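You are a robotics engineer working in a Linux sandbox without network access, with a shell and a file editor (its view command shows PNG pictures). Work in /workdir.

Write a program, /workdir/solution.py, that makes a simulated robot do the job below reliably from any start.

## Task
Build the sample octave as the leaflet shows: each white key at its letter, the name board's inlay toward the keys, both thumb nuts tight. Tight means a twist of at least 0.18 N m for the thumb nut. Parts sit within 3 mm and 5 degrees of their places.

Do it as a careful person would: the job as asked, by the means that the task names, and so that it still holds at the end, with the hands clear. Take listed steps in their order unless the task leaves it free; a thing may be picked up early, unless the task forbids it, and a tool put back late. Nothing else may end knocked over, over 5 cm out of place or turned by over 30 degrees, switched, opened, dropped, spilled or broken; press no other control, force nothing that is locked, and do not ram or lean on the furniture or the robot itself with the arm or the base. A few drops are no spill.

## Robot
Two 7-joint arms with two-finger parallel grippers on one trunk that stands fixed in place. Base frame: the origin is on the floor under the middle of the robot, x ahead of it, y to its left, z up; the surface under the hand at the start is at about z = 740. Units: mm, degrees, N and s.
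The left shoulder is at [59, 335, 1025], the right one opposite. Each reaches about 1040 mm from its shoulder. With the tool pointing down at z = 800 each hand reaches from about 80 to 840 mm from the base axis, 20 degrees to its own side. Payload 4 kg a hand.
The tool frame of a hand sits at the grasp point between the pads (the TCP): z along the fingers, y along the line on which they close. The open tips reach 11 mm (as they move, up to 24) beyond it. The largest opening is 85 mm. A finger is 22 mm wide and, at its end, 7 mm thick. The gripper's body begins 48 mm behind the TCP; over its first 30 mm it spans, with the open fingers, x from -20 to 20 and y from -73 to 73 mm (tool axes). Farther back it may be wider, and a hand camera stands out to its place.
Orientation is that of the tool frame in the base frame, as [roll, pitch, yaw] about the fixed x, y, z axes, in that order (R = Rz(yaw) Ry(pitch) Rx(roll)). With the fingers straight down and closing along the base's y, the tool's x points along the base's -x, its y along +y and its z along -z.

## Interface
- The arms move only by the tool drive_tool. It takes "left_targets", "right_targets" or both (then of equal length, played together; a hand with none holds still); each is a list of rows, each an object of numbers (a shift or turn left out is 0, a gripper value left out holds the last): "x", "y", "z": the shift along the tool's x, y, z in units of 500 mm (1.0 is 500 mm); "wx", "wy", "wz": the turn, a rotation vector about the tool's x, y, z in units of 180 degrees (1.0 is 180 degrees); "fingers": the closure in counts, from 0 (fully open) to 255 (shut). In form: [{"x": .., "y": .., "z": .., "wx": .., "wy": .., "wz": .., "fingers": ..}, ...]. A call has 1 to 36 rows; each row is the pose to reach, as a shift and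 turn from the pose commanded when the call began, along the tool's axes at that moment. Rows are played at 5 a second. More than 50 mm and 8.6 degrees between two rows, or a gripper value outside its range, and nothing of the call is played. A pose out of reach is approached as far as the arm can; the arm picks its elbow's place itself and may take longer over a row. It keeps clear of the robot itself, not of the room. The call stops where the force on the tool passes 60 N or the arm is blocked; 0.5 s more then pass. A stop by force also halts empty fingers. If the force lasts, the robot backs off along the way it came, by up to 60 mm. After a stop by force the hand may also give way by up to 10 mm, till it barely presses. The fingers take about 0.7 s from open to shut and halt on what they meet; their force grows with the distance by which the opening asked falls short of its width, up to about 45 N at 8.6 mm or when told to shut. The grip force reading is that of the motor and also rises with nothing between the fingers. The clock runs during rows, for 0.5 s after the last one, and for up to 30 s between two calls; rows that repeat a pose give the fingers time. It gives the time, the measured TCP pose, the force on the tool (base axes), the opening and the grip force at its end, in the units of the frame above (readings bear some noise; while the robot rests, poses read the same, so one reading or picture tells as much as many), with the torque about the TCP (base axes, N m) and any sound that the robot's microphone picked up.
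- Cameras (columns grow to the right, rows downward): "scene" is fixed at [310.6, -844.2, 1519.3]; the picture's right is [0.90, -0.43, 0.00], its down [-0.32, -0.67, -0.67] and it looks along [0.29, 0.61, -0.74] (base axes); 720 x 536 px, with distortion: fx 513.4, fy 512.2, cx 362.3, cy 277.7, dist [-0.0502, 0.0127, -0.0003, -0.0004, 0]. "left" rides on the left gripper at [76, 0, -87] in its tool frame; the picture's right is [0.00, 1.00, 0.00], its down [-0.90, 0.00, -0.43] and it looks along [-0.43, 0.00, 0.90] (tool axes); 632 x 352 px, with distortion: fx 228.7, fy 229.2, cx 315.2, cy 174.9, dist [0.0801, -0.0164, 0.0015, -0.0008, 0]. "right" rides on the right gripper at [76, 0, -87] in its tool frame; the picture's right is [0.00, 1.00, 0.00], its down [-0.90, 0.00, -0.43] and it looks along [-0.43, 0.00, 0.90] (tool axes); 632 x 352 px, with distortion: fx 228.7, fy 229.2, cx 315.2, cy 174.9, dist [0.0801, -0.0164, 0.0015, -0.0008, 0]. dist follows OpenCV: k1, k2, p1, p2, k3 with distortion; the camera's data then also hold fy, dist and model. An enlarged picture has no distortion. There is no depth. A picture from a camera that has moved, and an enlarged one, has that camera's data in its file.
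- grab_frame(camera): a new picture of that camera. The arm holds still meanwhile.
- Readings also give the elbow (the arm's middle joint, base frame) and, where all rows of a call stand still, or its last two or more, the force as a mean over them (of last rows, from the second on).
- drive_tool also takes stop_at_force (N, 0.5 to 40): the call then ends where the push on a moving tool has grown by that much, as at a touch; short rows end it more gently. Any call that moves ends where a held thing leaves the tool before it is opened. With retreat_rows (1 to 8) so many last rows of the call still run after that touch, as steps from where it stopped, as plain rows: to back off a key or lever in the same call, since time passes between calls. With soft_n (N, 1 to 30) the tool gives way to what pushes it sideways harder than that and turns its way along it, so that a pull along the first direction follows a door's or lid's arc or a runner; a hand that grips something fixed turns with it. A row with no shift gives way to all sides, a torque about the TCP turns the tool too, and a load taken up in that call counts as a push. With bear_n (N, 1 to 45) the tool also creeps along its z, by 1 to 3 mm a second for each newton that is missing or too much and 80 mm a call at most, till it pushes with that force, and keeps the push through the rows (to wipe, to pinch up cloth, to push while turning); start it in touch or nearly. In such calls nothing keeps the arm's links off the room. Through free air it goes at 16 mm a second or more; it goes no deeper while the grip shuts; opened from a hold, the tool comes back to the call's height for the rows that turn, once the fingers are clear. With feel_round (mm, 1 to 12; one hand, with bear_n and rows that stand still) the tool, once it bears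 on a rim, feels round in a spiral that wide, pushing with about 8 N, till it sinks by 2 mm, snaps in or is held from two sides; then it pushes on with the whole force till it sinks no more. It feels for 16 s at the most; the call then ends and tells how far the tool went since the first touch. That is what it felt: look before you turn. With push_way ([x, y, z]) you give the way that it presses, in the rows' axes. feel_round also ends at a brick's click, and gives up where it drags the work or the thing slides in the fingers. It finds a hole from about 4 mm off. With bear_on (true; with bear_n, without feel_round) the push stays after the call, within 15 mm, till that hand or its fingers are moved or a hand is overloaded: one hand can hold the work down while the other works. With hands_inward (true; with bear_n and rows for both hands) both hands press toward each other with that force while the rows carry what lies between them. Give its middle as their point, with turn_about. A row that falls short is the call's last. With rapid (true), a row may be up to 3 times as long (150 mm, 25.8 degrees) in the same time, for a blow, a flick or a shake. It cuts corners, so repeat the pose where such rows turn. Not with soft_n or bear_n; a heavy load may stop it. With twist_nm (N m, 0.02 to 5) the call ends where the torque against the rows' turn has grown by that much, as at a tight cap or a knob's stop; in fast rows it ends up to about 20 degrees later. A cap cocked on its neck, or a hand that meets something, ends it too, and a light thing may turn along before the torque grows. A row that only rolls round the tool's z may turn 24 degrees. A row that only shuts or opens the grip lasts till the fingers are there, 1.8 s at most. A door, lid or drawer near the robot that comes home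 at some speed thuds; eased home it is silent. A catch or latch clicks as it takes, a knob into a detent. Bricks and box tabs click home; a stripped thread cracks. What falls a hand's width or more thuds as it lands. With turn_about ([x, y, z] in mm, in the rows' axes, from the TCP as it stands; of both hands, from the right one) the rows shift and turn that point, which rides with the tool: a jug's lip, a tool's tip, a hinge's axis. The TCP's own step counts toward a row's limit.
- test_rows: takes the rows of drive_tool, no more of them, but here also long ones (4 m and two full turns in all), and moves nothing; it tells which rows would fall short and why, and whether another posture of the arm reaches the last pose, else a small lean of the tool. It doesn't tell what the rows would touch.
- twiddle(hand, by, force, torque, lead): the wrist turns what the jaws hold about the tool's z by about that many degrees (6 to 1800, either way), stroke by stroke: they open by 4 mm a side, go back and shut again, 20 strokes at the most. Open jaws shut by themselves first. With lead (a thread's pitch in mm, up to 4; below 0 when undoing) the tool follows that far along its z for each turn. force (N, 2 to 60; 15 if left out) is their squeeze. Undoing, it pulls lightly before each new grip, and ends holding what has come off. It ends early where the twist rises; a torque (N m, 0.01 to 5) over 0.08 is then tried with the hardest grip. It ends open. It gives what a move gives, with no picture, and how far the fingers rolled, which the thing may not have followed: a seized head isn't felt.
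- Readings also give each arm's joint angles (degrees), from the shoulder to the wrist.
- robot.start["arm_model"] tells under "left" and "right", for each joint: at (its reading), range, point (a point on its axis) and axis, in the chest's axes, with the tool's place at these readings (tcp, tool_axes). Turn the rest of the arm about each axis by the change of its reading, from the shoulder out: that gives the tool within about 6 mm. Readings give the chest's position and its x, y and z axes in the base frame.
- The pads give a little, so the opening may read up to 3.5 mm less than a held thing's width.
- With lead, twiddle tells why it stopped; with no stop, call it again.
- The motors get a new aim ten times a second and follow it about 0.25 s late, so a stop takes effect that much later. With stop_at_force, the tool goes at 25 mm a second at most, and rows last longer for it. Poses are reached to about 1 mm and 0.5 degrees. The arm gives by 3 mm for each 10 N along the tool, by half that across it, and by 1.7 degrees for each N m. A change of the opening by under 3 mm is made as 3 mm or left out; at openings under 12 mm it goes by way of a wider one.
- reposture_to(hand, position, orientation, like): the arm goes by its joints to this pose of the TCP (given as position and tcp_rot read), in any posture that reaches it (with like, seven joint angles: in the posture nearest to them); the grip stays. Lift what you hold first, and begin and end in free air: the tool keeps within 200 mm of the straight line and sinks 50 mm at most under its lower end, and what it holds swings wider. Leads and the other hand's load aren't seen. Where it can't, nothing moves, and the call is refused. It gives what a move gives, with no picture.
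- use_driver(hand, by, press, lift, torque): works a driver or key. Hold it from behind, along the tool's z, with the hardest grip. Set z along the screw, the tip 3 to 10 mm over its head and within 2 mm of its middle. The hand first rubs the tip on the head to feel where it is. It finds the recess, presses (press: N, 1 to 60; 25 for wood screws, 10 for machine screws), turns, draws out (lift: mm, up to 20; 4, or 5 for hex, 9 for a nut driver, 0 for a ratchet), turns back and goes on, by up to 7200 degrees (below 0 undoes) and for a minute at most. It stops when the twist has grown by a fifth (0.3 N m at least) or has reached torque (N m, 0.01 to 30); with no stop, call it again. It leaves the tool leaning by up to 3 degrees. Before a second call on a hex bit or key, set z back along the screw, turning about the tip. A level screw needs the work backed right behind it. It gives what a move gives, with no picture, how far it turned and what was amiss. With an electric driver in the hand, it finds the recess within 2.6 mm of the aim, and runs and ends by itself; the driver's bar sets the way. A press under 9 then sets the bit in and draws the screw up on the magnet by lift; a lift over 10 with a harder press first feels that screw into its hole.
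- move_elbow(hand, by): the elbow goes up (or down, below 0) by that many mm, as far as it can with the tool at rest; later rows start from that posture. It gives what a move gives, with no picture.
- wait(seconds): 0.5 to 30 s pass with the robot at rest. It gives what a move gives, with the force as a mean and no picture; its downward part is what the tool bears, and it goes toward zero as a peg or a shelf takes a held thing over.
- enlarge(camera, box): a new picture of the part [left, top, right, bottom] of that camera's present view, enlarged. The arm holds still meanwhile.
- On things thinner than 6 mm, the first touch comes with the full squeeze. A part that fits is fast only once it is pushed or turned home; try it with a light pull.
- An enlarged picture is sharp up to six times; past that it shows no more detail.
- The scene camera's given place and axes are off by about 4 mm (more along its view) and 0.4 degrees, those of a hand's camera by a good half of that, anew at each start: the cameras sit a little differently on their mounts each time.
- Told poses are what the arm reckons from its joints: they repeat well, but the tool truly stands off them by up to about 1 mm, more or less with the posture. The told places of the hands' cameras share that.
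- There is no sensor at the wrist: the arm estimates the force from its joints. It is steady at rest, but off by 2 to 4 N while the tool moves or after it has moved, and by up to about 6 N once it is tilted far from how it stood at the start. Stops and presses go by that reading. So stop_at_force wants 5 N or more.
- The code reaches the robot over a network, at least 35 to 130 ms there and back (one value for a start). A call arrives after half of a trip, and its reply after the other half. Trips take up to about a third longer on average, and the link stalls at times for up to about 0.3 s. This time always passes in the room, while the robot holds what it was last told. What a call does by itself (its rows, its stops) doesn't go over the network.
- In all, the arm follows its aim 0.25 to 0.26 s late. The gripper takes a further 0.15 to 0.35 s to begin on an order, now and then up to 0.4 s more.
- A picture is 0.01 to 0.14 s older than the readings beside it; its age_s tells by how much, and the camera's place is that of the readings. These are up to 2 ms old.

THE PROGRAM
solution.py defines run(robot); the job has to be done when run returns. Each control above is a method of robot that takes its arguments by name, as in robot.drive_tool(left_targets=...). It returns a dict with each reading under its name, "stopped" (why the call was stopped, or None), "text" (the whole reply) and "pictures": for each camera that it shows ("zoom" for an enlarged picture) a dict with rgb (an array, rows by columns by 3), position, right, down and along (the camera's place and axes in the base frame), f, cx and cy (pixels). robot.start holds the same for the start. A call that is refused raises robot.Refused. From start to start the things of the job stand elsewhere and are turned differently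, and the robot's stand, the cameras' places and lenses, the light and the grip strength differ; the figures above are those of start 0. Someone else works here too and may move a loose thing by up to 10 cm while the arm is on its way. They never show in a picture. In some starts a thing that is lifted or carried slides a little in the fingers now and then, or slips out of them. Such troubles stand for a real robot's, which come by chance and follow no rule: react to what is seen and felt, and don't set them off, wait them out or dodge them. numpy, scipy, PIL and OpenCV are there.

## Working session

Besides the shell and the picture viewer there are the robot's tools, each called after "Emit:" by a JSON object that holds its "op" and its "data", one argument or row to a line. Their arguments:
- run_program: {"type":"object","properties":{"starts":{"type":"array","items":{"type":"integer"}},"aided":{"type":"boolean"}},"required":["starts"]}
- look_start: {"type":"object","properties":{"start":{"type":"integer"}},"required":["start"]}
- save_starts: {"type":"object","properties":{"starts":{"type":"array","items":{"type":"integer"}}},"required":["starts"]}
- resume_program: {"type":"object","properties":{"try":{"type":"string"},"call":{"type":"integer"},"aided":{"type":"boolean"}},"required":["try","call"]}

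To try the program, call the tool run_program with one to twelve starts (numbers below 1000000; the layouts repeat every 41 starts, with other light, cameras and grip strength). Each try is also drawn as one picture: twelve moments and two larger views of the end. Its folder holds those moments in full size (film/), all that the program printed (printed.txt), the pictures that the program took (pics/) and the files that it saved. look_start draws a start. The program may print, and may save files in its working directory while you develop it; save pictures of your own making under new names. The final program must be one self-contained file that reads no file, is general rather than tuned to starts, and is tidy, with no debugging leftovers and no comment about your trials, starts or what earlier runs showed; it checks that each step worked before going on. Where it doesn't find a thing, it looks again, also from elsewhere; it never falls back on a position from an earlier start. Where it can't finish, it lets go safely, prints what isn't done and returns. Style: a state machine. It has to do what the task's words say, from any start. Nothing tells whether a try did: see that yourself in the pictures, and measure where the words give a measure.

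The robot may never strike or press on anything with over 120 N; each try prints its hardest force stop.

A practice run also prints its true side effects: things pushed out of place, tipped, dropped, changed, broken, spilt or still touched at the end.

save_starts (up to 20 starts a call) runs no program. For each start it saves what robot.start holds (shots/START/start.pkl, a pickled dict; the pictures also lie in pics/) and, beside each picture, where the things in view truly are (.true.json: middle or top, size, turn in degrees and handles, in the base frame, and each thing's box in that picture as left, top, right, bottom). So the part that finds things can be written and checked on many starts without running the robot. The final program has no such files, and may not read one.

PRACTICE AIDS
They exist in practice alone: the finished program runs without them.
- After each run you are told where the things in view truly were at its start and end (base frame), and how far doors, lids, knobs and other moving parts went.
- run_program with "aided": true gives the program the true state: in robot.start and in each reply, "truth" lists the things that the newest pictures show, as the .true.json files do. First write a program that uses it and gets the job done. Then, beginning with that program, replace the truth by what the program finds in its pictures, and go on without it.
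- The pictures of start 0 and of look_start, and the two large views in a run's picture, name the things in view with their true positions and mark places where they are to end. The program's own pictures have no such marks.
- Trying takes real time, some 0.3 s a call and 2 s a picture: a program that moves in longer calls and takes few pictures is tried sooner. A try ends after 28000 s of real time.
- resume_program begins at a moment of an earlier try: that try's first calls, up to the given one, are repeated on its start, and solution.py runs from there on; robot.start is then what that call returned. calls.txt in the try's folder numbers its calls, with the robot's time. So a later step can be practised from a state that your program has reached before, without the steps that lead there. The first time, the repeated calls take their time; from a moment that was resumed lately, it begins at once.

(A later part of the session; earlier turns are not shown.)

```bash
cd /workdir && cat src/f_bench.py src/g_arms.py
```

```text
# ------------------------------------------------------------------------------------- bench

class Bench:
    """What is known of the table: the frame with all that is built on it, and the loose things."""

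    def __init__(self):
        self.frame = Part("frame", FRAME, frame_shape(), [])
        self.to_do = kit()
        self.built = []
        self.stand = None
        self.leaflets = []
        self.chart = None
        self.room = None

    def loose(self):
        return [part for part in self.to_do if part.pose is not None]

    def bodies(self, *without):
        known = [self.frame, *self.loose(), self.stand, *self.leaflets]
        return [body for body in known if body is not None and body not in without]

    def boxes(self, *without):
        return np.vstack([body.boxes() for body in self.bodies(*without)])

    def has_room(self, body):
        """Whether the table lies under all of the body, free of unknown things."""
        low, high = body.shape.low.min(0), body.shape.high.max(0)
        x, y = np.meshgrid(np.linspace(low[0], high[0], 9), np.linspace(low[1], high[1], 3))
        cells = self.chart.cells(moved(body.pose, np.stack([x, y, 0 * x], -1))[..., :2])
        return bool(self.room[cells[..., 0], cells[..., 1]].all())

    def build_on(self, part, seat):
        self.to_do.remove(part)
        self.built.append((part, seat))
        self.frame.shape = joined(self.frame.shape, part.shape, seat)

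    def find_frame(self, views):
        self.chart = Chart(views)
        found = self.chart.find(self.frame.shape, 1, [])
        for body in found:
            self.frame.pose = body.pose
        return bool(found)

    def find_parts(self, views):
        """Finds anew all that is still to be built in; what doesn't show is left without a pose."""
        self.chart, self.stand = Chart(views), None
        self.chart.take(self.frame)
        for part in self.to_do:
            part.pose = None
        self.leaflets = []
        for kind in (NATURAL, SHARP, RAIL, BLOCK, SLIP, BOARD, NUT):
            parts = [part for part in self.to_do if part.kind is kind]
            if parts:
                {NATURAL: self.find_naturals, BLOCK: self.find_blocks,
                 BOARD: self.find_board}.get(kind, self.find_alike)(parts)
        self.leaflets = self.chart.leaflets()
        self.room = self.chart.room()

    def find_alike(self, parts):
        for part, body in zip(parts, self.chart.find(parts[0].shape, len(parts), self.bodies())):
            part.pose = body.pose

    def find_naturals(self, parts):
        found = self.chart.find(natural_shape(), len(parts), self.bodies())
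        columns = [LETTERS.index(part.name[-1]) for part in parts]
        scores = np.array([letter_scores(body, self.chart.views)[columns] for body in found])
        for row, column in zip(*linear_sum_assignment(-scores.reshape(len(found), len(parts)))):
            parts[column].pose = found[row].pose

    def find_blocks(self, parts):
        """The blocks differ only in the side of their grooves."""
        found = self.chart.find(parts[0].shape, len(parts), self.bodies(), either_way=True)
        mouths = [(x, y, z) for x in (68, 70, 72) for y in (-16, -14, 14, 16) for z in (80, 83, 86)]
        scores = np.zeros((len(found), len(parts)))
        for (row, body), (column, part) in itertools.product(enumerate(found), enumerate(parts)):
            side = np.sign(part.seats[0][1, 3])
            scene = self.bodies() + [other for other in found if other is not body]
            scores[row, column] = preference(Body(part.shape, body.pose), Body(block_shape(side), body.pose),
                                             moved(body.pose, mouths), self.chart.views, scene)
            scores[row, column] += 2 * side * np.sign(moved(inverse(self.frame.pose), body.pose[:3, 3])[1])
        for row, column in zip(*linear_sum_assignment(-scores)):
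            parts[column].pose = found[row].pose

    def find_board(self, parts):
        """The name board stands in its stand or on the table; its inlay tells its front."""
        board, stand = parts[0], stand_shape()
        for body in self.chart.find(joined(stand, board.shape, upright(0, 0, STAND_FLOOR)), 1, self.bodies()):
            self.stand, board.pose = Body(stand, body.pose), raised(body.pose, STAND_FLOOR)
        if board.pose is None:
            self.find_alike(parts)
        if board.pose is not None and self.inlay_votes(board, self.chart.views) < 0:
            board.pose = board.pose @ upright(0, 0, 0, 180)

    def inlay_votes(self, board, views):
        faces = [(x, y, z) for x in (-3, 0, 3) for y in (-3.9, 3.9) for z in (22, 23.5, 25)]
        return preference(board, Body(board.shape, board.pose @ upright(0, 0, 0, 180)),
                          moved(board.pose, faces), views, self.bodies(board))


# -------------------------------------------------------------------------------------- arms

UPPER_ARM, FOREARM, WRIST = 421.0, 314.0, 310.0
CAMERA_PLACE = np.array([76.0, 0.0, -87.0])
CAMERA_AIM = unit(np.array([-0.32, 0.0, 0.95]))
WHOLE_VIEW, FAR_VIEW = (0, 0, 632, 352), (136, 20, 496, 220)
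SHUT = 255


class Trouble(Exception):
    """Something didn't go as planned; the robot has to get clear and look afresh."""


def attitude(yaw, tilt=0.0, roll=0.0):
    """Fingers down and the camera towards `yaw`; with a tilt the fingers point that way, too."""
    return pose(turn=(0, 0, yaw)) @ pose(turn=(roll, 0, 0)) @ pose(turn=(0, -tilt, 0)) @ np.diag([1.0, -1, -1, 1])


def shoulder_to_wrist(hand, tool):
    return tool[:3, 3] - WRIST * tool[:3, 2] - (59, 335 * SIDE[hand], 1025)


def heading(hand, tool):
    """The yaw of the tool, counted within the range of the wrist, and its angle to the arm."""
    arm = shoulder_to_wrist(hand, tool)
    bearing = np.degrees(np.arctan2(arm[1], arm[0]))
    twist = wrapped(np.degrees(np.arctan2(tool[0, 1], -tool[1, 1])) - bearing)
    return bearing + twist, twist


def reaches(hand, tool):
    """Whether the arm gets there with its elbow up and its wrist neither straight nor wound up."""
    arm = shoulder_to_wrist(hand, tool)
    span = np.linalg.norm(arm)
    if not 300 < span < 718 or arm[0] < 60 or abs(heading(hand, tool)[1]) > 152:
        return False
    forearm = np.arcsin(arm[2] / span) - np.arccos((span ** 2 + FOREARM ** 2 - UPPER_ARM ** 2) / (2 * span * FOREARM))
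    fingers = np.arctan2(tool[2, 2], tool[:2, 2] @ unit(arm[:2]))
    return 4 < np.degrees(forearm - fingers) < 108


def between(hand, start, end, shares):
    """Poses on the straight way, turning about the vertical the way round that the wrist can."""
    yaws = [heading(hand, tool)[0] for tool in (start, end)]
    leans = [pose(turn=(0, 0, -yaw)) @ tool for yaw, tool in zip(yaws, (start, end))]
    change = turn_of(inverse(leans[0]) @ leans[1])
    poses = []
    for share in shares:
        tool = pose(turn=(0, 0, yaws[0] + share * (yaws[1] - yaws[0]))) @ leans[0] @ pose(turn=share * change)
        tool[:3, 3] = start[:3, 3] + share * (end[:3, 3] - start[:3, 3])
        poses.append(tool)
    return poses


def way(hand, start, end, pace):
    """A pose for each row of a move that begins and ends gently; pace 1 is the arm's fastest."""
    samples = [start, *between(hand, start, end, (0.25, 0.5, 0.75, 1))]
    turn = sum(np.linalg.norm(turn_of(inverse(a) @ b)) for a, b in zip(samples, samples[1:]))
    rows = max(np.linalg.norm(end[:3, 3] - start[:3, 3]) / 47, turn / 8) / pace
    if rows <= 1:
        return [end]
    speeds = np.r_[0.5, np.ones(int(np.ceil(rows)) - 1), 0.5]
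    return between(hand, start, end, np.cumsum(speeds) / speeds.sum())


def rows_for(start, poses):
    steps = (inverse(start) @ tool for tool in poses)
    return [dict(zip(("x", "y", "z", "wx", "wy", "wz"), map(float, np.r_[step[:3, 3] / 500, turn_of(step) / 180])))
            for step in steps]


def viewpoint(hand, target, distance, yaw=0.0, roll=0.0):
    """A pose within reach from which the hand's camera looks down at the target, or None."""
    for tilt in (18, 8, 28, -2, 38, -12, 48):
        tool = attitude(yaw, tilt, roll)
        tool[:3, 3] = target - tool[:3, :3] @ (CAMERA_PLACE + distance * CAMERA_AIM)
        if reaches(hand, tool):
            return tool
    return None


def rest_pose(hand):
    return pose((400, 520 * SIDE[hand], 1040)) @ attitude(0, 5)


class Arms:
    """The robot's controls, in poses."""

    def __init__(self, robot):
        self.robot, self.reading = robot, robot.start
        self.cameras = {hand: Camera() for hand in HANDS}

    def call(self, control, **arguments):
        try:
            self.reading = {**self.reading, **getattr(self.robot, control)(**arguments)}
        except self.robot.Refused as refusal:
            raise Trouble(f"{control} was refused: {refusal}") from None
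        return self.reading

    def tool(self, hand):
        turn = Rotation.from_euler("xyz", self.reading[f"{hand}_tcp_rot"], degrees=True)
        return pose(self.reading[f"{hand}_position"], turn.as_rotvec(degrees=True))

    def opening(self, hand):
        return float(self.reading[f"{hand}_width"])

    def unfold(self, hand):
        """Brings the arm into its working posture, elbow up and camera on the far side."""
        self.call("reposture_to", hand=hand, position=[500, 330 * SIDE[hand], 1030],
                  orientation=[180, -15, 0], like=[0, 6, 0, 110, 0, 48, 0])

    def drive(self, ways, opening=None, **options):
        """Plays the poses given for each hand; returns why that was stopped, if it was."""
        length = max(map(len, ways.values())) + 1
        ways = {hand: poses + poses[-1:] * (length - len(poses)) for hand, poses in ways.items()}
        for chunk in np.array_split(np.arange(length), 1 + length // 23):
            targets = {f"{hand}_targets": rows_for(self.tool(hand), [poses[k] for k in chunk])
                       for hand, poses in ways.items()}
            if opening is not None:
                for rows in targets.values():
                    rows[0]["fingers"] = closure(opening)
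            if self.call("drive_tool", **targets, **options)["stopped"]:
                return self.reading["stopped"]
        return None

    def travel(self, routes, pace=1.0, opening=None):
        """Takes each hand through its waypoints in free air."""
        ways = {}
        for hand, route in routes.items():
            stops = [self.tool(hand), *route]
            ways[hand] = [tool for a, b in zip(stops, stops[1:]) for tool in way(hand, a, b, pace)]
        stopped = self.drive(ways, opening)
        if stopped:
            raise Trouble(stopped)
        for hand, route in routes.items():
            miss = inverse(self.tool(hand)) @ route[-1]
            if np.linalg.norm(miss[:3, 3]) > 12 or np.linalg.norm(turn_of(miss)) > 4:
                raise Trouble(f"the {hand} arm fell short")

    def move(self, hand, *route, pace=1.0, opening=None):
        self.travel({hand: route}, pace, opening)

    def feel(self, hand, target, force):
        """Moves slowly until the target or a touch; returns how far above the target it ends."""
        self.drive({hand: way(hand, self.tool(hand), target, 0.12)}, stop_at_force=force)
        return self.tool(hand)[2, 3] - target[2, 3]

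    def set_fingers(self, hand, opening):
        self.call("drive_tool", **{f"{hand}_targets": [{"fingers": closure(opening)}]})

    def look(self, hand, window=WHOLE_VIEW):
        picture = self.call("enlarge", camera=hand, box=list(window))["pictures"]["zoom"]
        return View(picture, self.cameras[hand], Body(hand_shape(round(self.opening(hand))), self.tool(hand)))


def closure(opening):
    """The finger counts for an opening in mm."""
    return int(round(np.interp(opening, (0, 11.2, 21.2, 31.5, 45.2, 65.2, 85), (SHUT, 220, 190, 160, 120, 60, 0))))
```

```bash
cd /workdir && cat src/h_plan.py
```

```text
# ---------------------------------------------------------------------------------- planning

HOVER = 62.0
TILTS = (0, 8, -8, 16, -16, 24, -24, 32, -32, 40, -40, 48, 56)

# tool: the pose of the TCP in the part's axes. seat: the target in the frame's axes, or None
# for a place on the table. release: how far above the target the fingers have to let go.
Grip = namedtuple("Grip", "hand tool opening cost")
Transfer = namedtuple("Transfer", "part grip target seat release")


def hand_boxes(tool, opening):
    return Body(hand_shape(round(opening)), tool).boxes()


def grips(part):
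    """Every grip that the part offers, the surest first."""
    kind, found = part.kind, []
    axes = upright(NATURAL_PIN + 8.85, 0, 0, 90) if kind is FRAME else np.eye(4)
    yaws = range(0, 360, 45) if kind is NUT else (0, 180)
    for (rank, (x, top)), depth, yaw, tilt in itertools.product(enumerate(kind.spots), kind.depths, yaws, TILTS):
        corner = 10 * np.clip(tilt / 24, -1, 1)
        tool = axes @ pose((x, 0, top - depth)) @ attitude(yaw, tilt) @ pose((corner, 0, -fingertip(kind.width)))
        end_hidden = kind in (RAIL, BLOCK, SLIP, BOARD) and (x > 0) != (yaw == 0)
        cost = 3 * rank + abs(tilt) / 3 + (tilt < 0) + (kind.depths[0] - depth) / 3 + 9 * end_hidden
        found += [Grip(hand, tool, kind.width + spare, cost + extra)
                  for hand in HANDS for spare, extra in ((14, 0), (8, 2), (5, 7))]
    return sorted(found, key=lambda grip: grip.cost)


def in_reach(grip, where):
    return all(reaches(grip.hand, raised(where @ grip.tool, height)) for height in (0, HOVER + 15))


def can_grip(part, grip, where, obstacles):
    """Whether the hand can come down on the part at that pose with its fingers open."""
    return in_reach(grip, where) and all(
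        clearance(hand_boxes(raised(where @ grip.tool, height), grip.opening), obstacles) > 1.5
        for height in (0, 25, 50))


def release_height(part, grip, target, obstacles):
    """How far above its seat the part must be let go for the fingers to stay clear, or None."""
    if not in_reach(grip, target) or part.kind is NUT and abs(grip.tool[2, 2]) < 0.999:
        return None
    for height in (0, 3, 6, 9.2, 10.5):
        boxes = hand_boxes(raised(target @ grip.tool, height + part.kind.give), part.kind.width + 2)
        if clearance(boxes, obstacles) > 0.5:
            return height
    return None


class Planner:
    """Finds the next transfer that brings a part nearer to its seat."""

    def __init__(self, bench):
        self.bench = bench

    def picks(self, part, *without):
        obstacles = self.bench.boxes(part, *without)
        return [grip for grip in grips(part) if can_grip(part, grip, part.pose, obstacles)]

    def fittings(self, part, choice):
        """The transfers onto the frame that these grips allow, the best first."""
        obstacles, rated = self.bench.boxes(part), []
        for grip, seat in itertools.product(choice, part.seats):
            target = self.bench.frame.pose @ seat
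            release = release_height(part, grip, target, obstacles)
            if release is not None:
                turn = heading(grip.hand, target @ grip.tool)[0] - heading(grip.hand, part.pose @ grip.tool)[0]
                strain = sum(np.linalg.norm(shoulder_to_wrist(grip.hand, where @ grip.tool)) / 150
                             + abs(heading(grip.hand, where @ grip.tool)[1]) / 40 for where in (part.pose, target))
                rated.append((grip.cost + release / 2 + abs(turn) / 60 + strain,
                              Transfer(part, grip, target, seat, release)))
        return [transfer for _, transfer in sorted(rated, key=lambda item: item[0])]

    def free_places(self, part, yaws):
        """Places on the table with room for the part, the nearest first."""
        obstacles, here = self.bench.boxes(part), part.pose[:3, 3]
        berth = 20 + part.shape.high[:, 2].max() / 3
        places = [upright(x, y, TABLE, yaw) for x in range(260, 760, 40) for y in range(-720, 721, 40) for yaw in yaws]
        for place in sorted(places, key=lambda place: np.linalg.norm(place[:3, 3] - here)):
            body = Body(part.shape, place)
            if self.bench.has_room(body) and clearance(body.boxes(), obstacles, 60) > berth:
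                yield place

    def set_down(self, part, choice, yaws, suits):
        """A transfer with one of these grips to the nearest free place that suits, or None."""
        obstacles = self.bench.boxes(part)
        for place in self.free_places(part, yaws):
            grip = next((grip for grip in choice if can_grip(part, grip, place, obstacles)), None)
            if grip is not None and suits(place):
                return Transfer(part, grip, place, None, 0)
        return None

    def put_back(self, part, grip):
        """A transfer to the table for a part that is in the hand."""
        transfer = self.set_down(part, [grip], yaw_of(part.pose) + np.array([0, 90, -90]), lambda place: True)
        if transfer is None:
            raise Trouble(f"there is no room for the {part.name}")
        return transfer

    def next_transfer(self, part):
        choice = self.picks(part)
        if not choice:
            return self.make_way(part)
        direct = self.fittings(part, choice)
        if direct and direct[0].grip.cost < 14:
            return direct[0]
        return self.by_way_of_table(part, choice) or (direct[0] if direct else None)

    def by_way_of_table(self, part, choice):
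        """Sets the part down where it can be gripped anew in a way that suits its seat."""
        obstacles = self.bench.boxes(part)
        second = [transfer.grip for transfer in self.fittings(part, [grip for grip in grips(part) if grip.cost < 8])]
        own, final = yaw_of(part.pose), yaw_of(self.bench.frame.pose @ part.seats[0])
        return self.set_down(part, choice[:90], (own, final, final + 90, final - 90), lambda place: any(
            can_grip(part, grip, place, obstacles) for grip in second[:60]))

    def make_way(self, part):
        """Moves aside the loose part that keeps the hand from this one."""
        others = [other for other in self.bench.loose() if other is not part]
        for other in sorted(others, key=lambda other: clearance(other.boxes(), part.boxes(), 150))[:4]:
            wanted = self.picks(part, other)
            if wanted:
                hand = hand_boxes(part.pose @ wanted[0].tool, wanted[0].opening)
                transfer = self.aside(other, hand)
                if transfer:
                    return transfer
        return None

    def aside(self, part, needed):
        """A transfer that takes the part well clear of the boxes that are needed."""
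        own = yaw_of(part.pose)
        return self.set_down(part, self.picks(part)[:90], (own, own + 90, own - 90),
                             lambda place: clearance(Body(part.shape, place).boxes(), needed, 30) > 25)

    def frame_transfer(self):
        """Draws the frame near enough for upright hands to reach all over it; None if it is."""
        frame = self.bench.frame
        nuts = [part.pose[1, 3] - frame.pose[1, 3] for part in self.bench.loose() if part.kind is NUT]
        turner = "left" if sum(nuts) > 0 else "right"
        needs = [(turner, (POST_X, side * FLANK_Y, 125)) for side in (1, -1) if nuts]
        needs += [(hand, (NATURAL_PIN - 20, -75 * SIDE[hand], 125)) for hand in HANDS]
        for distance in range(0, 300, 10):
            if all(np.linalg.norm(shoulder_to_wrist(
                    hand, pose(moved(frame.pose, point) - (distance, 0, 0)) @ attitude(0))) < 692
                    for hand, point in needs):
                break
        if distance < 30:
            return None
        obstacles, options = self.bench.boxes(frame, *self.bench.leaflets), []
        for aside in sorted(range(-40, 41, 8), key=abs):
            sweep_boxes = np.vstack([Body(frame.shape, pose((-distance * k / 8, aside * k / 8, 0)) @ frame.pose).boxes()[:1]
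                                     for k in range(1, 9)])
            options.append((clearance(sweep_boxes, obstacles), pose((-distance, aside, 0)) @ frame.pose, sweep_boxes))
        gap, target, sweep_boxes = max(options, key=lambda option: option[0])
        if gap < 2:
            return self.aside(min(self.bench.loose(), key=lambda part: clearance(part.boxes(), sweep_boxes)), sweep_boxes)
        choice = [grip for grip in self.picks(frame) if in_reach(grip, target)]
        if not choice:
            return None
        return Transfer(frame, min(choice, key=lambda grip: grip.cost + abs(heading(
            grip.hand, target @ grip.tool)[1]) / 40), target, None, 0)

    def route(self, hand, start, end, opening, part=None, hold=None):
        """Waypoints up, across and down, no higher than the hand and what it holds need."""
        obstacles = self.bench.boxes(part)
        shares = np.linspace(0, 1, 4 + int(np.linalg.norm(end[:3, 3] - start[:3, 3]) / 25
                                           + abs(heading(hand, end)[0] - heading(hand, start)[0]) / 6))
        for level in np.arange(min(start[2, 3], end[2, 3]), TABLE + 330, 12):
            above = [raised(tool, max(level - tool[2, 3], 0)) for tool in (start, end)]
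            tools = between(hand, *above, shares)
            boxes = [hand_boxes(tool, opening) for tool in tools]
            if part is not None:
                boxes += [Body(part.shape, tool @ inverse(hold)).boxes() for tool in tools]
            if clearance(np.vstack(boxes), obstacles) > 5.5:
                return [*above, end]
        raise Trouble("there is no free way")
```

```bash
cd /workdir && cat src/i_job.py; cat dev/zdev.py
```

```text
# --------------------------------------------------------------------------------------- job

class State(Enum):
    UNFOLD = auto()
    CALIBRATE = auto()
    SURVEY = auto()
    CHOOSE = auto()
    APPROACH = auto()
    GRIP = auto()
    DRAW = auto()
    CARRY = auto()
    AIM = auto()
    LOWER = auto()
    SCREW = auto()
    RELEASE = auto()
    CHECK = auto()
    RECOVER = auto()
    FINISH = auto()
    DONE = auto()


PAD_VIEWS = ((500, 330), (540, 420), (580, 240))
SURVEY_ROWS = ((345, 4), (500, 18), (660, 25), (760, 42))
SURVEY_COLUMNS = {"left": (50, 260, 470), "right": (-160, -370, -580)}
MOST_TRIES, MOST_SURVEYS = 8, 14
NUT_TORQUE = 0.3
NUDGES = ((0, 0), (0, 0), (0, 0.8), (0, -0.8), (1.2, 0), (-1.2, 0))


class Job:
    """The state machine: each state is a method that returns the next state."""

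    def __init__(self, robot):
        self.arms, self.bench = Arms(robot), Bench()
        self.planner = Planner(self.bench)
        self.transfer = None
        self.hold = None
        self.target = None
        self.misses = 0
        self.surveys = 0
        self.troubles = 0
        self.frame_drawn = False

    def run(self, state=State.UNFOLD):
        while state is not State.DONE:
            try:
                state = getattr(self, state.name.lower())()
            except Trouble as trouble:
                print(f"{state.name.lower()}: {trouble}")
                state = State.FINISH if state is State.RECOVER else State.RECOVER

    # ---- helpers

    def go(self, hand, end, opening):
        """Takes an empty hand to a pose, over whatever is in the way."""
        wide = max(opening, self.arms.opening(hand))
        self.arms.move(hand, *self.planner.route(hand, self.arms.tool(hand), end, wide), opening=opening)

    def rest(self, hand):
        if np.linalg.norm((self.arms.tool(hand) - rest_pose(hand))[:3, 3]) > 30:
            self.go(hand, rest_pose(hand), 85)

    def look_over_table(self, shift):
        """Pictures of the whole table, both hands moving abreast."""
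        views = []
        for row, (x, tilt) in enumerate(SURVEY_ROWS):
            for column in (2, 1, 0) if row % 2 == 0 else (0, 1, 2):
                routes = {}
                for hand, place in zip(HANDS, (column, 2 - column)):
                    tool = attitude(0, tilt)
                    tool[:3, 3] = (x, SURVEY_COLUMNS[hand][place] + shift, 1120) - tool[:3, :3] @ CAMERA_PLACE
                    routes[hand] = [tool]
                self.arms.travel(routes, opening=85)
                views += [self.arms.look(hand, FAR_VIEW) for hand in HANDS]
        return views

    def find_frame_in(self, view, *scene):
        """The frame's pose as this view shows it, errors of the view included."""
        frame = self.bench.frame
        seen = Body(frame.shape, frame.pose)
        scene = [*self.bench.bodies(frame, self.transfer.part), *scene]
        sweep(seen, [view], scene, {0: (6, 1.5), 1: (6, 1.5), 5: (1.5, 0.75)}, (170, 0, 0))
        if fit([seen], [view], scene, (3, 3, 1, 0.1, 0.1, 1), pivot=(170, 0, DECK)) < SHOWS_WELL:
            raise Trouble("the frame is not where it was")
        frame.pose = upright(*seen.pose[:2, 3], TABLE, yaw_of(seen.pose))
        return seen.pose

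    def measure_hold(self, view):
        """Finds where the part lies in the fingers; it may have slid or swung in them."""
        part, tool, scene = self.transfer.part, view.hand.pose, self.bench.bodies(self.transfer.part)
        pinch, rated = moved(self.hold, (0, 0, fingertip(part.kind.width) - 5)), []
        for ranges in ({0: (4, 1), 2: (3, 1.5), 4: (4, 1)}, {0: (24, 1.5), 2: (12, 2), 4: (20, 1.5)}):
            held = Body(part.shape, tool @ inverse(self.hold))
            sweep(held, [view], scene, ranges, pinch)
            rated.append((fit([held], [view], scene, (4, 0.4, 1.5, 0.2, 1.5, 0.3), pivot=pinch), held))
            if rated[0][0] > 0.8:
                break
        shown, held = max(rated, key=lambda item: item[0])
        if shown < SHOWS_WELL:
            raise Trouble(f"the {part.name} doesn't show in the hand")
        self.hold = inverse(held.pose) @ tool
        return held

    def holding(self):
        part, grip = self.transfer[:2]
        return abs(self.arms.opening(grip.hand) - part.kind.width) < 3.5

    # ---- states

    def unfold(self):
        for hand in reversed(HANDS):
            self.arms.unfold(hand)
        return State.CALIBRATE

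    def calibrate(self):
        """Learns how each camera sits on its hand, from the finger pads in its picture."""
        for hand in HANDS:
            for x, y in PAD_VIEWS:
                self.arms.move(hand, pose((x, y * SIDE[hand], 1030)) @ attitude(0, 15), opening=85)
                if align_camera(self.arms.look(hand)):
                    break
        return State.SURVEY

    def survey(self):
        self.surveys += 1
        if self.surveys > MOST_SURVEYS:
            return State.FINISH
        views = self.look_over_table((0, -70, 70)[(self.surveys - 1) % 3])
        for camera in self.arms.cameras.values():
            camera.gain = colour_gain([view for view in views if view.camera is camera])
        first = self.bench.room is None
        if not self.bench.find_frame(views):
            return State.SURVEY
        if first:
            fit([self.bench.frame], views, [], ON_TABLE, cameras=list(self.arms.cameras.values()))
        self.bench.find_parts(views)
        return State.CHOOSE

    def choose(self):
        if not self.bench.to_do or self.bench.to_do[0].tries >= MOST_TRIES:
            return State.FINISH
        part = self.bench.to_do[0]
        if part.pose is None:
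            return State.SURVEY
        self.transfer = None if self.frame_drawn else self.planner.frame_transfer()
        if self.transfer is None:
            self.frame_drawn = True
            self.transfer = self.planner.next_transfer(part)
            part.tries += 1
        if self.transfer is None:
            raise Trouble(f"there is no way to take the {part.name}")
        self.misses = 0
        return State.APPROACH

    def approach(self):
        """Hovers over the part and makes sure that it and its neighbours are where they were."""
        part, grip = self.transfer[:2]
        self.rest(HANDS[grip.hand == "left"])
        self.go(grip.hand, raised(part.pose @ grip.tool, HOVER), grip.opening)
        view = self.arms.look(grip.hand)
        if settle(part, [view], self.bench.bodies(), 6) < SHOWS_WELL:
            raise Trouble(f"the {part.name} is not where it was")
        return State.GRIP

    def grip(self):
        part, grip = self.transfer[:2]
        if self.arms.feel(grip.hand, part.pose @ grip.tool, 8) > 2.5:
            raise Trouble(f"the hand met something on its way to the {part.name}")
        if settle(part, [self.arms.look(grip.hand)], self.bench.bodies(), 2) < SHOWS_WELL:
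            raise Trouble(f"the {part.name} is not between the fingers")
        self.arms.set_fingers(grip.hand, 0)
        if not self.holding():
            raise Trouble(f"the fingers did not close on the {part.name}")
        if part is self.bench.frame:
            return State.DRAW
        self.hold = grip.tool
        return State.CARRY

    def draw(self):
        frame, grip, target = self.transfer[:3]
        start = self.arms.tool(grip.hand)
        self.arms.drive({grip.hand: way(grip.hand, start, target @ inverse(frame.pose) @ start, 0.25)})
        drawn = self.arms.tool(grip.hand) @ inverse(start) @ frame.pose
        frame.pose = upright(*drawn[:2, 3], TABLE, yaw_of(drawn))
        self.arms.set_fingers(grip.hand, grip.opening)
        self.arms.move(grip.hand, raised(self.arms.tool(grip.hand), 110), pace=0.6)
        self.find_frame_in(self.arms.look(grip.hand))
        return State.CHOOSE

    def hover_over(self, target):
        """The tool's pose with the part just clear of all that lies round its target."""
        part, obstacles = self.transfer.part, self.bench.boxes(self.transfer.part)
        heights = np.arange(110, 9, -2.0)
        clear = [clearance(Body(part.shape, raised(target, height)).boxes(), obstacles) > 6.5 for height in heights]
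        return raised(target @ self.hold, heights[max(np.argmin([*clear, False]) - 1, 0)])

    def carry(self):
        part, grip, target = self.transfer[:3]
        start = raised(self.arms.tool(grip.hand), 20)
        route = self.planner.route(grip.hand, start, self.hover_over(target), part.kind.width, part, self.hold)
        self.arms.move(grip.hand, start, pace=0.25)
        self.arms.move(grip.hand, *route, pace=0.7)
        if not self.holding():
            raise Trouble(f"the {part.name} left the fingers")
        return State.AIM

    def aim(self):
        """Measures the held part and the frame in one picture, and lines the part up."""
        part, grip, target, seat = self.transfer[:4]
        for _ in range(3):
            view, tool = self.arms.look(grip.hand), self.arms.tool(grip.hand)
            held = self.measure_hold(view)
            if seat is not None:
                target = self.find_frame_in(view, held) @ seat @ pose((*NUDGES[self.misses], 0))
            self.target = target @ self.hold
            hover = self.hover_over(target)
            self.arms.move(grip.hand, hover, pace=0.4)
            change = inverse(tool) @ hover
            if np.linalg.norm(change[:3, 3]) < 6 and np.linalg.norm(turn_of(change)) < 1.5:
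                break
        return State.LOWER

    def lower(self):
        part, grip, _, seat, release = self.transfer
        start = self.arms.tool(grip.hand)
        if part.kind is NUT and seat is not None:
            self.arms.feel(grip.hand, self.target, 6)
            return State.SCREW
        short = self.arms.feel(grip.hand, raised(self.target, release - (0 if release else 2)), 8)
        if not self.holding():
            raise Trouble(f"the {part.name} left the fingers")
        if short < 5:
            return State.RELEASE
        self.misses += 1
        self.arms.move(grip.hand, start, pace=0.3)
        if self.misses == len(NUDGES):
            raise Trouble(f"the {part.name} doesn't go home")
        return State.AIM

    def screw(self):
        hand = self.transfer.grip.hand
        for _ in range(6):
            reply = self.arms.call("twiddle", hand=hand, by=1500, force=20, torque=NUT_TORQUE, lead=1.0)
            if "rose to the torque" in reply["text"]:
                break
        return State.RELEASE

    def release(self):
        part, grip, target, seat = self.transfer[:4]
        self.arms.set_fingers(grip.hand, grip.opening if seat is None else part.kind.width + 4)
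        self.hold, part.pose = None, target if seat is None else self.bench.frame.pose @ seat
        self.arms.move(grip.hand, raised(self.arms.tool(grip.hand), HOVER), pace=0.4)
        return State.CHOOSE if seat is None else State.CHECK

    def check(self):
        """Looks at the part from the side, where a part that sits too high shows out of line."""
        part, grip, _, seat = self.transfer[:4]
        middle = moved(part.pose, (part.shape.low.min(0) + part.shape.high.max(0)) / 2)
        yaw = 0 if part.kind is NUT else heading(grip.hand, part.pose @ grip.tool)[0]
        tools = (viewpoint(grip.hand, middle, 230, yaw, roll * SIDE[grip.hand]) for roll in (-24, 24, -12, 12, 0))
        self.go(grip.hand, next(tool for tool in tools if tool is not None), 85)
        view = self.arms.look(grip.hand)
        place = self.find_frame_in(view, part) @ seat
        part.pose = place
        sweep(part, [view], self.bench.bodies(), {2: (14, 1.5), 4: (4, 0.5)})
        shown = fit([part], [view], self.bench.bodies(), (1, 0.2, 4, 0.2, 2, 0.1))
        corners = np.vstack([part.shape.low, part.shape.high])
        error = np.linalg.norm(moved(part.pose, corners) - moved(place, corners), axis=1).max()
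        print(f"{part.name}: shown {shown:.2f} error {error:.1f}", (inverse(place) @ part.pose)[:3, 3].round(1))
        self.bench.build_on(part, seat)
        return State.CHOOSE

    def recover(self):
        """Sets down what the hand still holds, or else gets the hand clear for a new survey."""
        self.troubles += 1
        if self.transfer is None:
            return State.SURVEY
        part, grip = self.transfer[:2]
        if self.hold is not None and self.holding():
            if self.transfer.seat is not None:
                part.pose = self.arms.tool(grip.hand) @ inverse(self.hold)
                self.transfer = self.planner.put_back(part, grip._replace(tool=self.hold))
                return State.CARRY
            self.arms.feel(grip.hand, self.transfer.target @ self.hold, 8)
        self.hold = None
        self.arms.set_fingers(grip.hand, max(grip.opening, self.arms.opening(grip.hand)))
        tool = self.arms.tool(grip.hand)
        self.arms.move(grip.hand, raised(tool, max(TABLE + 200 - tool[2, 3], 0)), pace=0.4)
        self.rest(grip.hand)
        self.transfer = None
        return State.SURVEY

    def finish(self):
        for hand in HANDS if self.bench.frame.pose is not None else ():
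            try:
                self.rest(hand)
            except Trouble as trouble:
                print(f"finish: {trouble}")
        if self.bench.to_do:
            print("Not done:", ", ".join(part.name for part in self.bench.to_do))
        else:
            print("The octave is built.")
        return State.DONE


def run(robot):
    Job(robot).run()


# ---- development hooks
import pickle as _pk, time as _tm
np.set_printoptions(precision=2,suppress=True,linewidth=170)
_LOG=open('log.txt','w'); _J=[None]; _N=[0]; _CALLS=[0]
_print=print
def log(*a): _print(*a,file=_LOG,flush=True)
def _x(T): return np.r_[T[:3,3],turn_of(T)]
_call=Arms.call
def _call2(self,control,**kw):
    before={h:self.tool(h) for h in HANDS}
    r=_call(self,control,**kw); _CALLS[0]+=1
    for h in HANDS:
        if h+'_targets' in kw:
            w=kw[h+'_targets'][-1]; T=before[h]@pose([500*w.get(k,0) for k in 'xyz'],[180*w.get(k,0) for k in('wx','wy','wz')])
            e=(self.tool(h)-T)[:3,3]; a=turn_of(inverse(T)@self.tool(h))
            if not r.get('stopped') and (np.linalg.norm(e)>3 or np.linalg.norm(a)>1.2): log('   off',_CALLS[0],h,len(kw[h+'_targets']),e,a,'F',r[h+'_ft_force'],'J',r[h+'_joint angles'] if np.linalg.norm(e)>3 else '')
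    if control!='enlarge' and (r.get('stopped') or control=='twiddle' or 'sound' in r['text'].lower()):
        log('   call',_CALLS[0],control,' / '.join(l[:330 if control=='twiddle' else 90] for l in r['text'].split('\n') if any(k in l.lower() for k in('sound','rolled','strokes','stopped'))))
    return r
Arms.call=_call2
_look=Arms.look
def _look2(self,hand,window=WHOLE_VIEW):
    v=_look(self,hand,window); _N[0]+=1; v.name=f'v{_N[0]:03d}'
    p={k:x for k,x in self.reading['pictures']['zoom'].items() if k!='rgb'}
    cv2.imwrite(v.name+'.png',self.reading['pictures']['zoom']['rgb'][:,:,::-1])
    j=_J[0]; b=j.bench
    _pk.dump(dict(pic=p,hand=hand,tool=self.tool(hand),opening=self.opening(hand),mount=v.camera.mount,gain=v.camera.gain,state=_dump(j)),open(v.name+'.pkl','wb'))
    return v
Arms.look=_look2
def _dump(j):
    b=j.bench; t=j.transfer
    return dict(frame=b.frame.pose,loose={p.name:p.pose for p in b.to_do},built=[(p.name,s) for p,s in b.built],stand=None if b.stand is None else b.stand.pose,
      leaflets=[(l.shape.high[0],l.pose) for l in b.leaflets],hold=j.hold,target=j.target,drawn=j.frame_drawn,
      transfer=None if t is None else (t.part.name,tuple(t.grip),t.target,t.seat,t.release),cams={h:(c.mount,c.gain) for h,c in j.arms.cameras.items()})
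_fit=fit
def fit(bodies,views,scene,slack,*a,**k):
    p=bodies[0].pose; q=_fit(bodies,views,scene,slack,*a,**k)
    if len(views)==1: log('   fit',views[0].name,len(bodies[0].shape.solids),'q %.2f'%q,_x(inverse(p)@bodies[0].pose))
    return q
_feel=Arms.feel
def _feel2(self,hand,target,force):
    a=self.tool(hand); r=_feel(self,hand,target,force)
    log('   feel from',(a-target)[:3,3],turn_of(inverse(target)@a),'to',(self.tool(hand)-target)[:3,3],turn_of(inverse(target)@self.tool(hand)),'F',np.array(self.reading[hand+'_ft_force']),'w',self.opening(hand))
    return r
Arms.feel=_feel2
def _wrap(name):
    f=getattr(Job,name)
    def g(self):
        _J[0]=self; t0=_tm.process_time()
        log(f"{name} call {_CALLS[0]} t={self.arms.reading['clock']:.0f} pic {_N[0]}")
        if name in('choose','aim','approach','carry','recover','check','screw','lower'): _pk.dump(_dump(self),open(f'st{_CALLS[0]:04d}_{name}.pkl','wb'))
        try: r=f(self)
        except Trouble as e: log('  TROUBLE',e); raise
        t=self.transfer
        if name=='choose' and r is State.APPROACH:
            log('==',t.part.name,t.grip.hand,'at',_x(t.part.pose)[[0,1,5]],'grip',t.grip.tool[:3,3],'z',t.grip.tool[:3,2],'flip',t.grip.tool[0,0]<0,'cost %.1f'%t.grip.cost,'to',_x(t.target)[[0,1,5]],'seat' if t.seat is not None else 'table',t.release,'cpu %.1f'%(_tm.process_time()-t0))
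        if name=='survey':
            log('  mounts',[_x(c.mount) for c in self.arms.cameras.values()],'cpu %.1f'%(_tm.process_time()-t0))
            log('  '+' '.join(f"{p.name}:{'-' if p.pose is None else _x(p.pose)[[0,1,5]].round().astype(int)}" for p in [self.bench.frame]+self.bench.to_do))
            if self.bench.room is not None: cv2.imwrite('room.png',self.bench.room*255)
        if name=='aim': log('   slid',_x(t.grip.tool@inverse(self.hold)))
        if name in('grip',): log('   w',self.arms.opening(t.grip.hand),'J',self.arms.reading[t.grip.hand+'_joint angles'])
        return r
    setattr(Job,name,g)
for _s in State:
    if _s is not State.DONE: _wrap(_s.name.lower())
def print(*a,**k):
    if 'file' not in k: _print(*a,file=_LOG,flush=True)
    if str(a[0]).startswith(('Not done','The octave')): _print(str(a)[:60])
def _restore(j,d,room):
    b=j.bench; b.frame.pose=d['frame']; parts={p.name:p for p in b.to_do}
    for n,T in d['loose'].items(): parts[n].pose=T
    for n,s in d['built']: parts[n].pose=d['frame']@s; b.build_on(parts[n],s)
    b.stand=None if d['stand'] is None else Body(stand_shape(),d['stand'])
    b.leaflets=[Body(Shape([box(-h[0],h[0],-h[1],h[1],0,h[2],'unknown')]),T) for h,T in d['leaflets']]
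    b.chart=Chart([]); b.room=room
    j.hold,j.target,j.frame_drawn=d['hold'],d['target'],d['drawn']; j.surveys=1
    if d['transfer']:
        n,g,t,s,r=d['transfer']; j.transfer=Transfer(parts.get(n,b.frame),Grip(*g),t,s,r)
    for h,(m,g) in d['cams'].items(): j.arms.cameras[h].mount,j.arms.cameras[h].gain=m,g
if 'RESUME' in globals():
    def run(robot):
        import os
        j=Job(robot); path=RESUME; d=_pk.load(open(path,'rb'))
        _restore(j,d,cv2.imread(os.path.dirname(path)+'/room.png',0)//255); cv2.imwrite('room.png',j.bench.room*255)
        _CALLS[0]=int(os.path.basename(path)[2:6]); _N[0]=500
        j.arms.call('wait',seconds=0.5)
        j.run(State[os.path.basename(path)[7:-4].upper()])
```

View /workdir/start0/pics/000_scene.png

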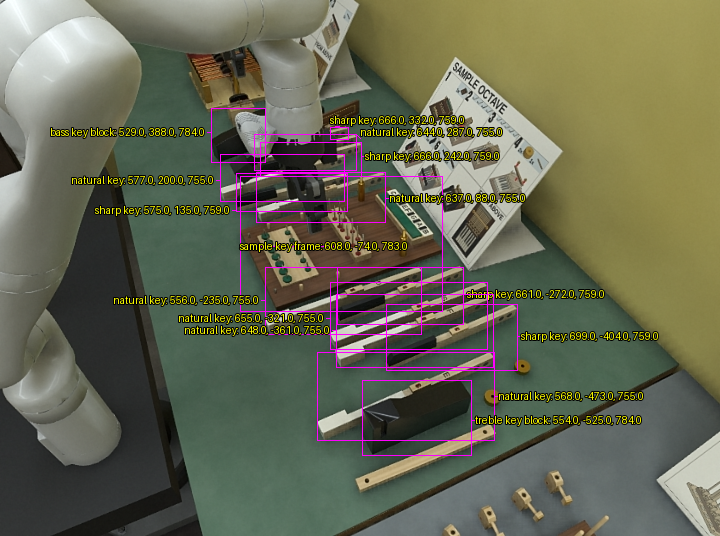

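```bash
cd /workdir && ls runs | tail -12; cat dev/kit.py; cat dev/show.py; cat dev/brief.sh; cat res.sh; wc -l dev/mock.py; nproc; free -g
```

```text
016_start0
016_start16
016_start3
016_start5
017_start0
017_start16
017_start3
017_start5
018_start0
018_start16
018_start3
018_start5
"""offline helpers: loads the sources into this namespace"""
import sys,glob,pickle,json,time,os
for _f in sorted(glob.glob('/workdir/src/[a-z]_*.py')): exec(compile(open(_f).read(),_f,'exec'))
np.set_printoptions(precision=2,suppress=True,linewidth=170)
CAM_T=np.eye(4); CAM_T[:3,:3]=Rotation.from_matrix(np.array([[0,1,0],[-.902,0,-.431],[-.431,0,.902]]).T).as_matrix(); CAM_T[:3,3]=(76,0,-87)
def oldview(path,cams,opening=85):
    p=pickle.load(open(path,'rb'))
    if 'dist' in p:
        K=np.array([[p['f'],0,p['cx']],[0,p['fy'],p['cy']],[0,0,1]]); K2=K.copy(); K2[1,1]=p['f']
        p['rgb']=cv2.undistort(p['rgb'],K,np.array(p['dist']),None,K2)
    v=View(p,cams[p['hand']],None); v.hand=Body(hand_shape(opening),v.told@inverse(CAM_T)); v.name=os.path.basename(path)[:-4]; v.rgb=p['rgb']
    return v
def draw(v,bodies,scene,sc=2,radius=2):
    im=cv2.resize(v.rgb[:,:,::-1],None,fx=sc,fy=sc,interpolation=cv2.INTER_CUBIC)
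    for o in outlines(bodies,[v],scene):
        off,sure=o.match(radius)
        for u,a,s in zip(o.locate()[1],off,sure):
            c=(255,0,255) if s>.5 and abs(a)<1.3 else (255,255,0)
            cv2.circle(im,tuple(np.round(((u+.5)*sc-.5)*16).astype(int)),18,c,-1,cv2.LINE_AA,4)
    cv2.putText(im,v.name,(4,16),0,.6,(0,255,255),1)
    return im
def sheet(ims,cols,out='/tmp/m.png'):
    h=max(i.shape[0] for i in ims); w=max(i.shape[1] for i in ims); rows=-(-len(ims)//cols)
    M=np.zeros((rows*h,cols*w,3),np.uint8)
    for k,i in enumerate(ims): M[k//cols*h:k//cols*h+i.shape[0],k%cols*w:k%cols*w+i.shape[1]]=i
    cv2.imwrite(out,M)
def truth(s):
    out={}
    for f in glob.glob(f'/workdir/shots/{s}/pics/*.true.json'):
        d=json.load(open(f)); d=d if isinstance(d,list) else d.get('things',d)
        for t in d: out[json.dumps({k:v for k,v in t.items() if 'box' not in k})]=t
    return list(out.values())
def xyyaw(T): return np.array([*T[:3,3],yaw_of(T)])
import inspect
def defaults(fn):
    d={k:p.default for k,p in inspect.signature(fn).parameters.items() if p.default is not inspect._empty}
    if fn.__name__ in('natural_shape','sharp_shape'):
        d={**{k:p.default for k,p in inspect.signature(key_stick).parameters.items() if p.default is not inspect._empty},**d}
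    return d
def dimfit(items,views,scene,free,par,radii=(3,2,2,1.5),cams=(),jit=(.5,.5,.5,.05,.05,.05),slack=(3,3,.01,.001,.001,1),prior=2.):
    """items: (body, builder(par)->Shape); free: names in par. every view gets its own small pose error"""
    par=dict(par); x0=np.array([par[k] for k in free],float); nb,nv,nf=len(items),len(views),len(free)
    sig=np.concatenate([getattr(b,'slack',slack) for b,_ in items]+[jit]*nv+[(3,3,3,.3,.3,.3)]*len(cams)+[[prior]*nf]); st=1/sig**2; ch=np.zeros(len(st))
    for radius in radii:
        rows,offs,tr=[],[],[]
        for i,(b,mk) in enumerate(items):
            b.shape=mk(par); D=[]
            for k in free:
                for e in(1e-3,-1e-3):
                    s=mk({**par,k:par[k]+e}).stations
                    if s.shape==b.shape.stations.shape: break
                D.append((s[:,0]-b.shape.stations[:,0])/e)
            for j,v in enumerate(views):
                o=Outline(b,v,scene)
                if len(o.index)<4: continue
                J=np.zeros((len(o.index),len(st))); S=o.slopes(b.pose); J[:,6*i:6*i+6]=S
                C=-o.slopes(v.pose); J[:,6*(nb+j):6*(nb+j)+6]=C
                if v.camera in cams: q=6*(nb+nv+cams.index(v.camera)); J[:,q:q+6]=C
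                for q,d in enumerate(D): J[:,len(st)-nf+q]=(S[:,:3]*d[o.index]).sum(1)
                a,s=o.match(radius); rows.append(J);offs.append(a);tr.append(s)
        rows,offs,tr=np.vstack(rows),np.concatenate(offs),np.concatenate(tr); step=0*ch
        for sc in(radius,radius/2,radius/3,radius/3):
            w=tr/(1+((offs-rows@step)/sc)**2); H=rows.T@(w[:,None]*rows)+np.diag(st)
            step=np.linalg.solve(H,rows.T@(w*offs)-st*ch)
        ch+=step; m=step[:len(st)-nf].reshape(-1,2,3)
        for i,(b,_) in enumerate(items): b.pose=b.pose@pose(*m[i])
        for j,v in enumerate(views): v.told=v.told@pose(*m[nb+j])
        for j,c in enumerate(cams): c.mount=c.mount@pose(*m[nb+nv+j])
        for q,k in enumerate(free): par[k]+=step[len(st)-nf+q]
    for b,mk in items: b.shape=mk(par)
    sd=np.sqrt(np.diag(np.linalg.inv(H)))[len(st)-nf:]*.5
    print('n',len(offs),'good',np.mean(tr*(abs(offs-rows@step)<1.3)).round(2),'med',np.median(abs(offs-rows@step)[tr>.5]).round(2))
    print('  '.join(f'{k}={par[k]:.2f}({s:.2f})' for k,s in zip(free,sd)))
    return par
def load(run,n):
    """a view of a dev run with the bench as it was known then"""
    run=glob.glob(f'/workdir/runs/{run}*')[0] if not run.startswith('/') else run
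    d=pickle.load(open(f'{run}/v{n:03d}.pkl','rb')); p=d['pic']; p['rgb']=cv2.imread(f'{run}/v{n:03d}.png')[:,:,::-1].copy()
    c=Camera(); c.mount,c.gain=d['mount'],d['gain']
    v=View(p,c,Body(hand_shape(round(d['opening'])),d['tool'])); v.rgb=p['rgb']; v.name=f'{os.path.basename(run)}/{n}'; v.d=d; v.tool=d['tool']
    return v
def bench_of(d):
    b=Bench(); b.frame.pose=d['frame']; b.parts=parts={p.name:p for p in b.to_do}
    for n,T in d['loose'].items(): parts[n].pose=T
    for n,s in d['built']: parts[n].pose=d['frame']@s; b.build_on(parts[n],s)
    b.stand=None if d['stand'] is None else Body(stand_shape(),d['stand'])
    b.leaflets=[Body(Shape([box(-h[0],h[0],-h[1],h[1],0,h[2],'unknown')]),T) for h,T in d['leaflets']]
    return b
def show(run,n,sc=1.5):
    v=load(run,n); st=v.d['state']; b=bench_of(st)
    if st['hold'] is not None: b.parts[st['transfer'][0]].pose=v.tool@inverse(st['hold'])
    return draw(v,b.bodies(),b.bodies(),sc)
import sys
exec(open('/workdir/dev/kit.py').read())
cols=int(sys.argv[1]); sc=float(sys.argv[2]); ims=[]
for a in sys.argv[3:]:
    r,ns=a.split(':')
    for n in ns.split(','):
        if n.endswith('r'):
            v=load(r,int(n[:-1])); im=cv2.resize(v.rgb[:,:,::-1],None,fx=sc,fy=sc,interpolation=cv2.INTER_CUBIC); cv2.putText(im,v.name,(4,16),0,.6,(0,255,255),1); ims.append(im)
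        else: ims.append(show(r,int(n),sc))
sheet(ims,cols)
#!/bin/sh
awk '/^==/{printf "%s\n", substr($0,1,220)} /TROUBLE/{print "   " prev; print} /shown/{print} {prev=$0}' $1/log.txt | sed 's/  */ /g; s/\[ /[/g; s/ \]/]/g; s/\([0-9][0-9]\)\.[0-9]*/\1/g; s/\(\.[0-9]\)[0-9]/\1/g; s/ z \[0. 0. -1.\]//; s/ cpu.*//; s/ flip False//' | cut -c1-${2:-130}
#!/bin/sh
# res.sh runs/NNN_startS/stCCCC_state.pkl : dev build that resumes there
echo "RESUME='/workdir/$1'" > /tmp/res.py; cd /workdir; shift; ./build.sh /tmp/res.py dev/zdev.py "$@"
113 dev/mock.py
2
               total        used        free      shared  buff/cache   available
Mem:               3           0           3           0           0           3
Swap:              0           0           0
```

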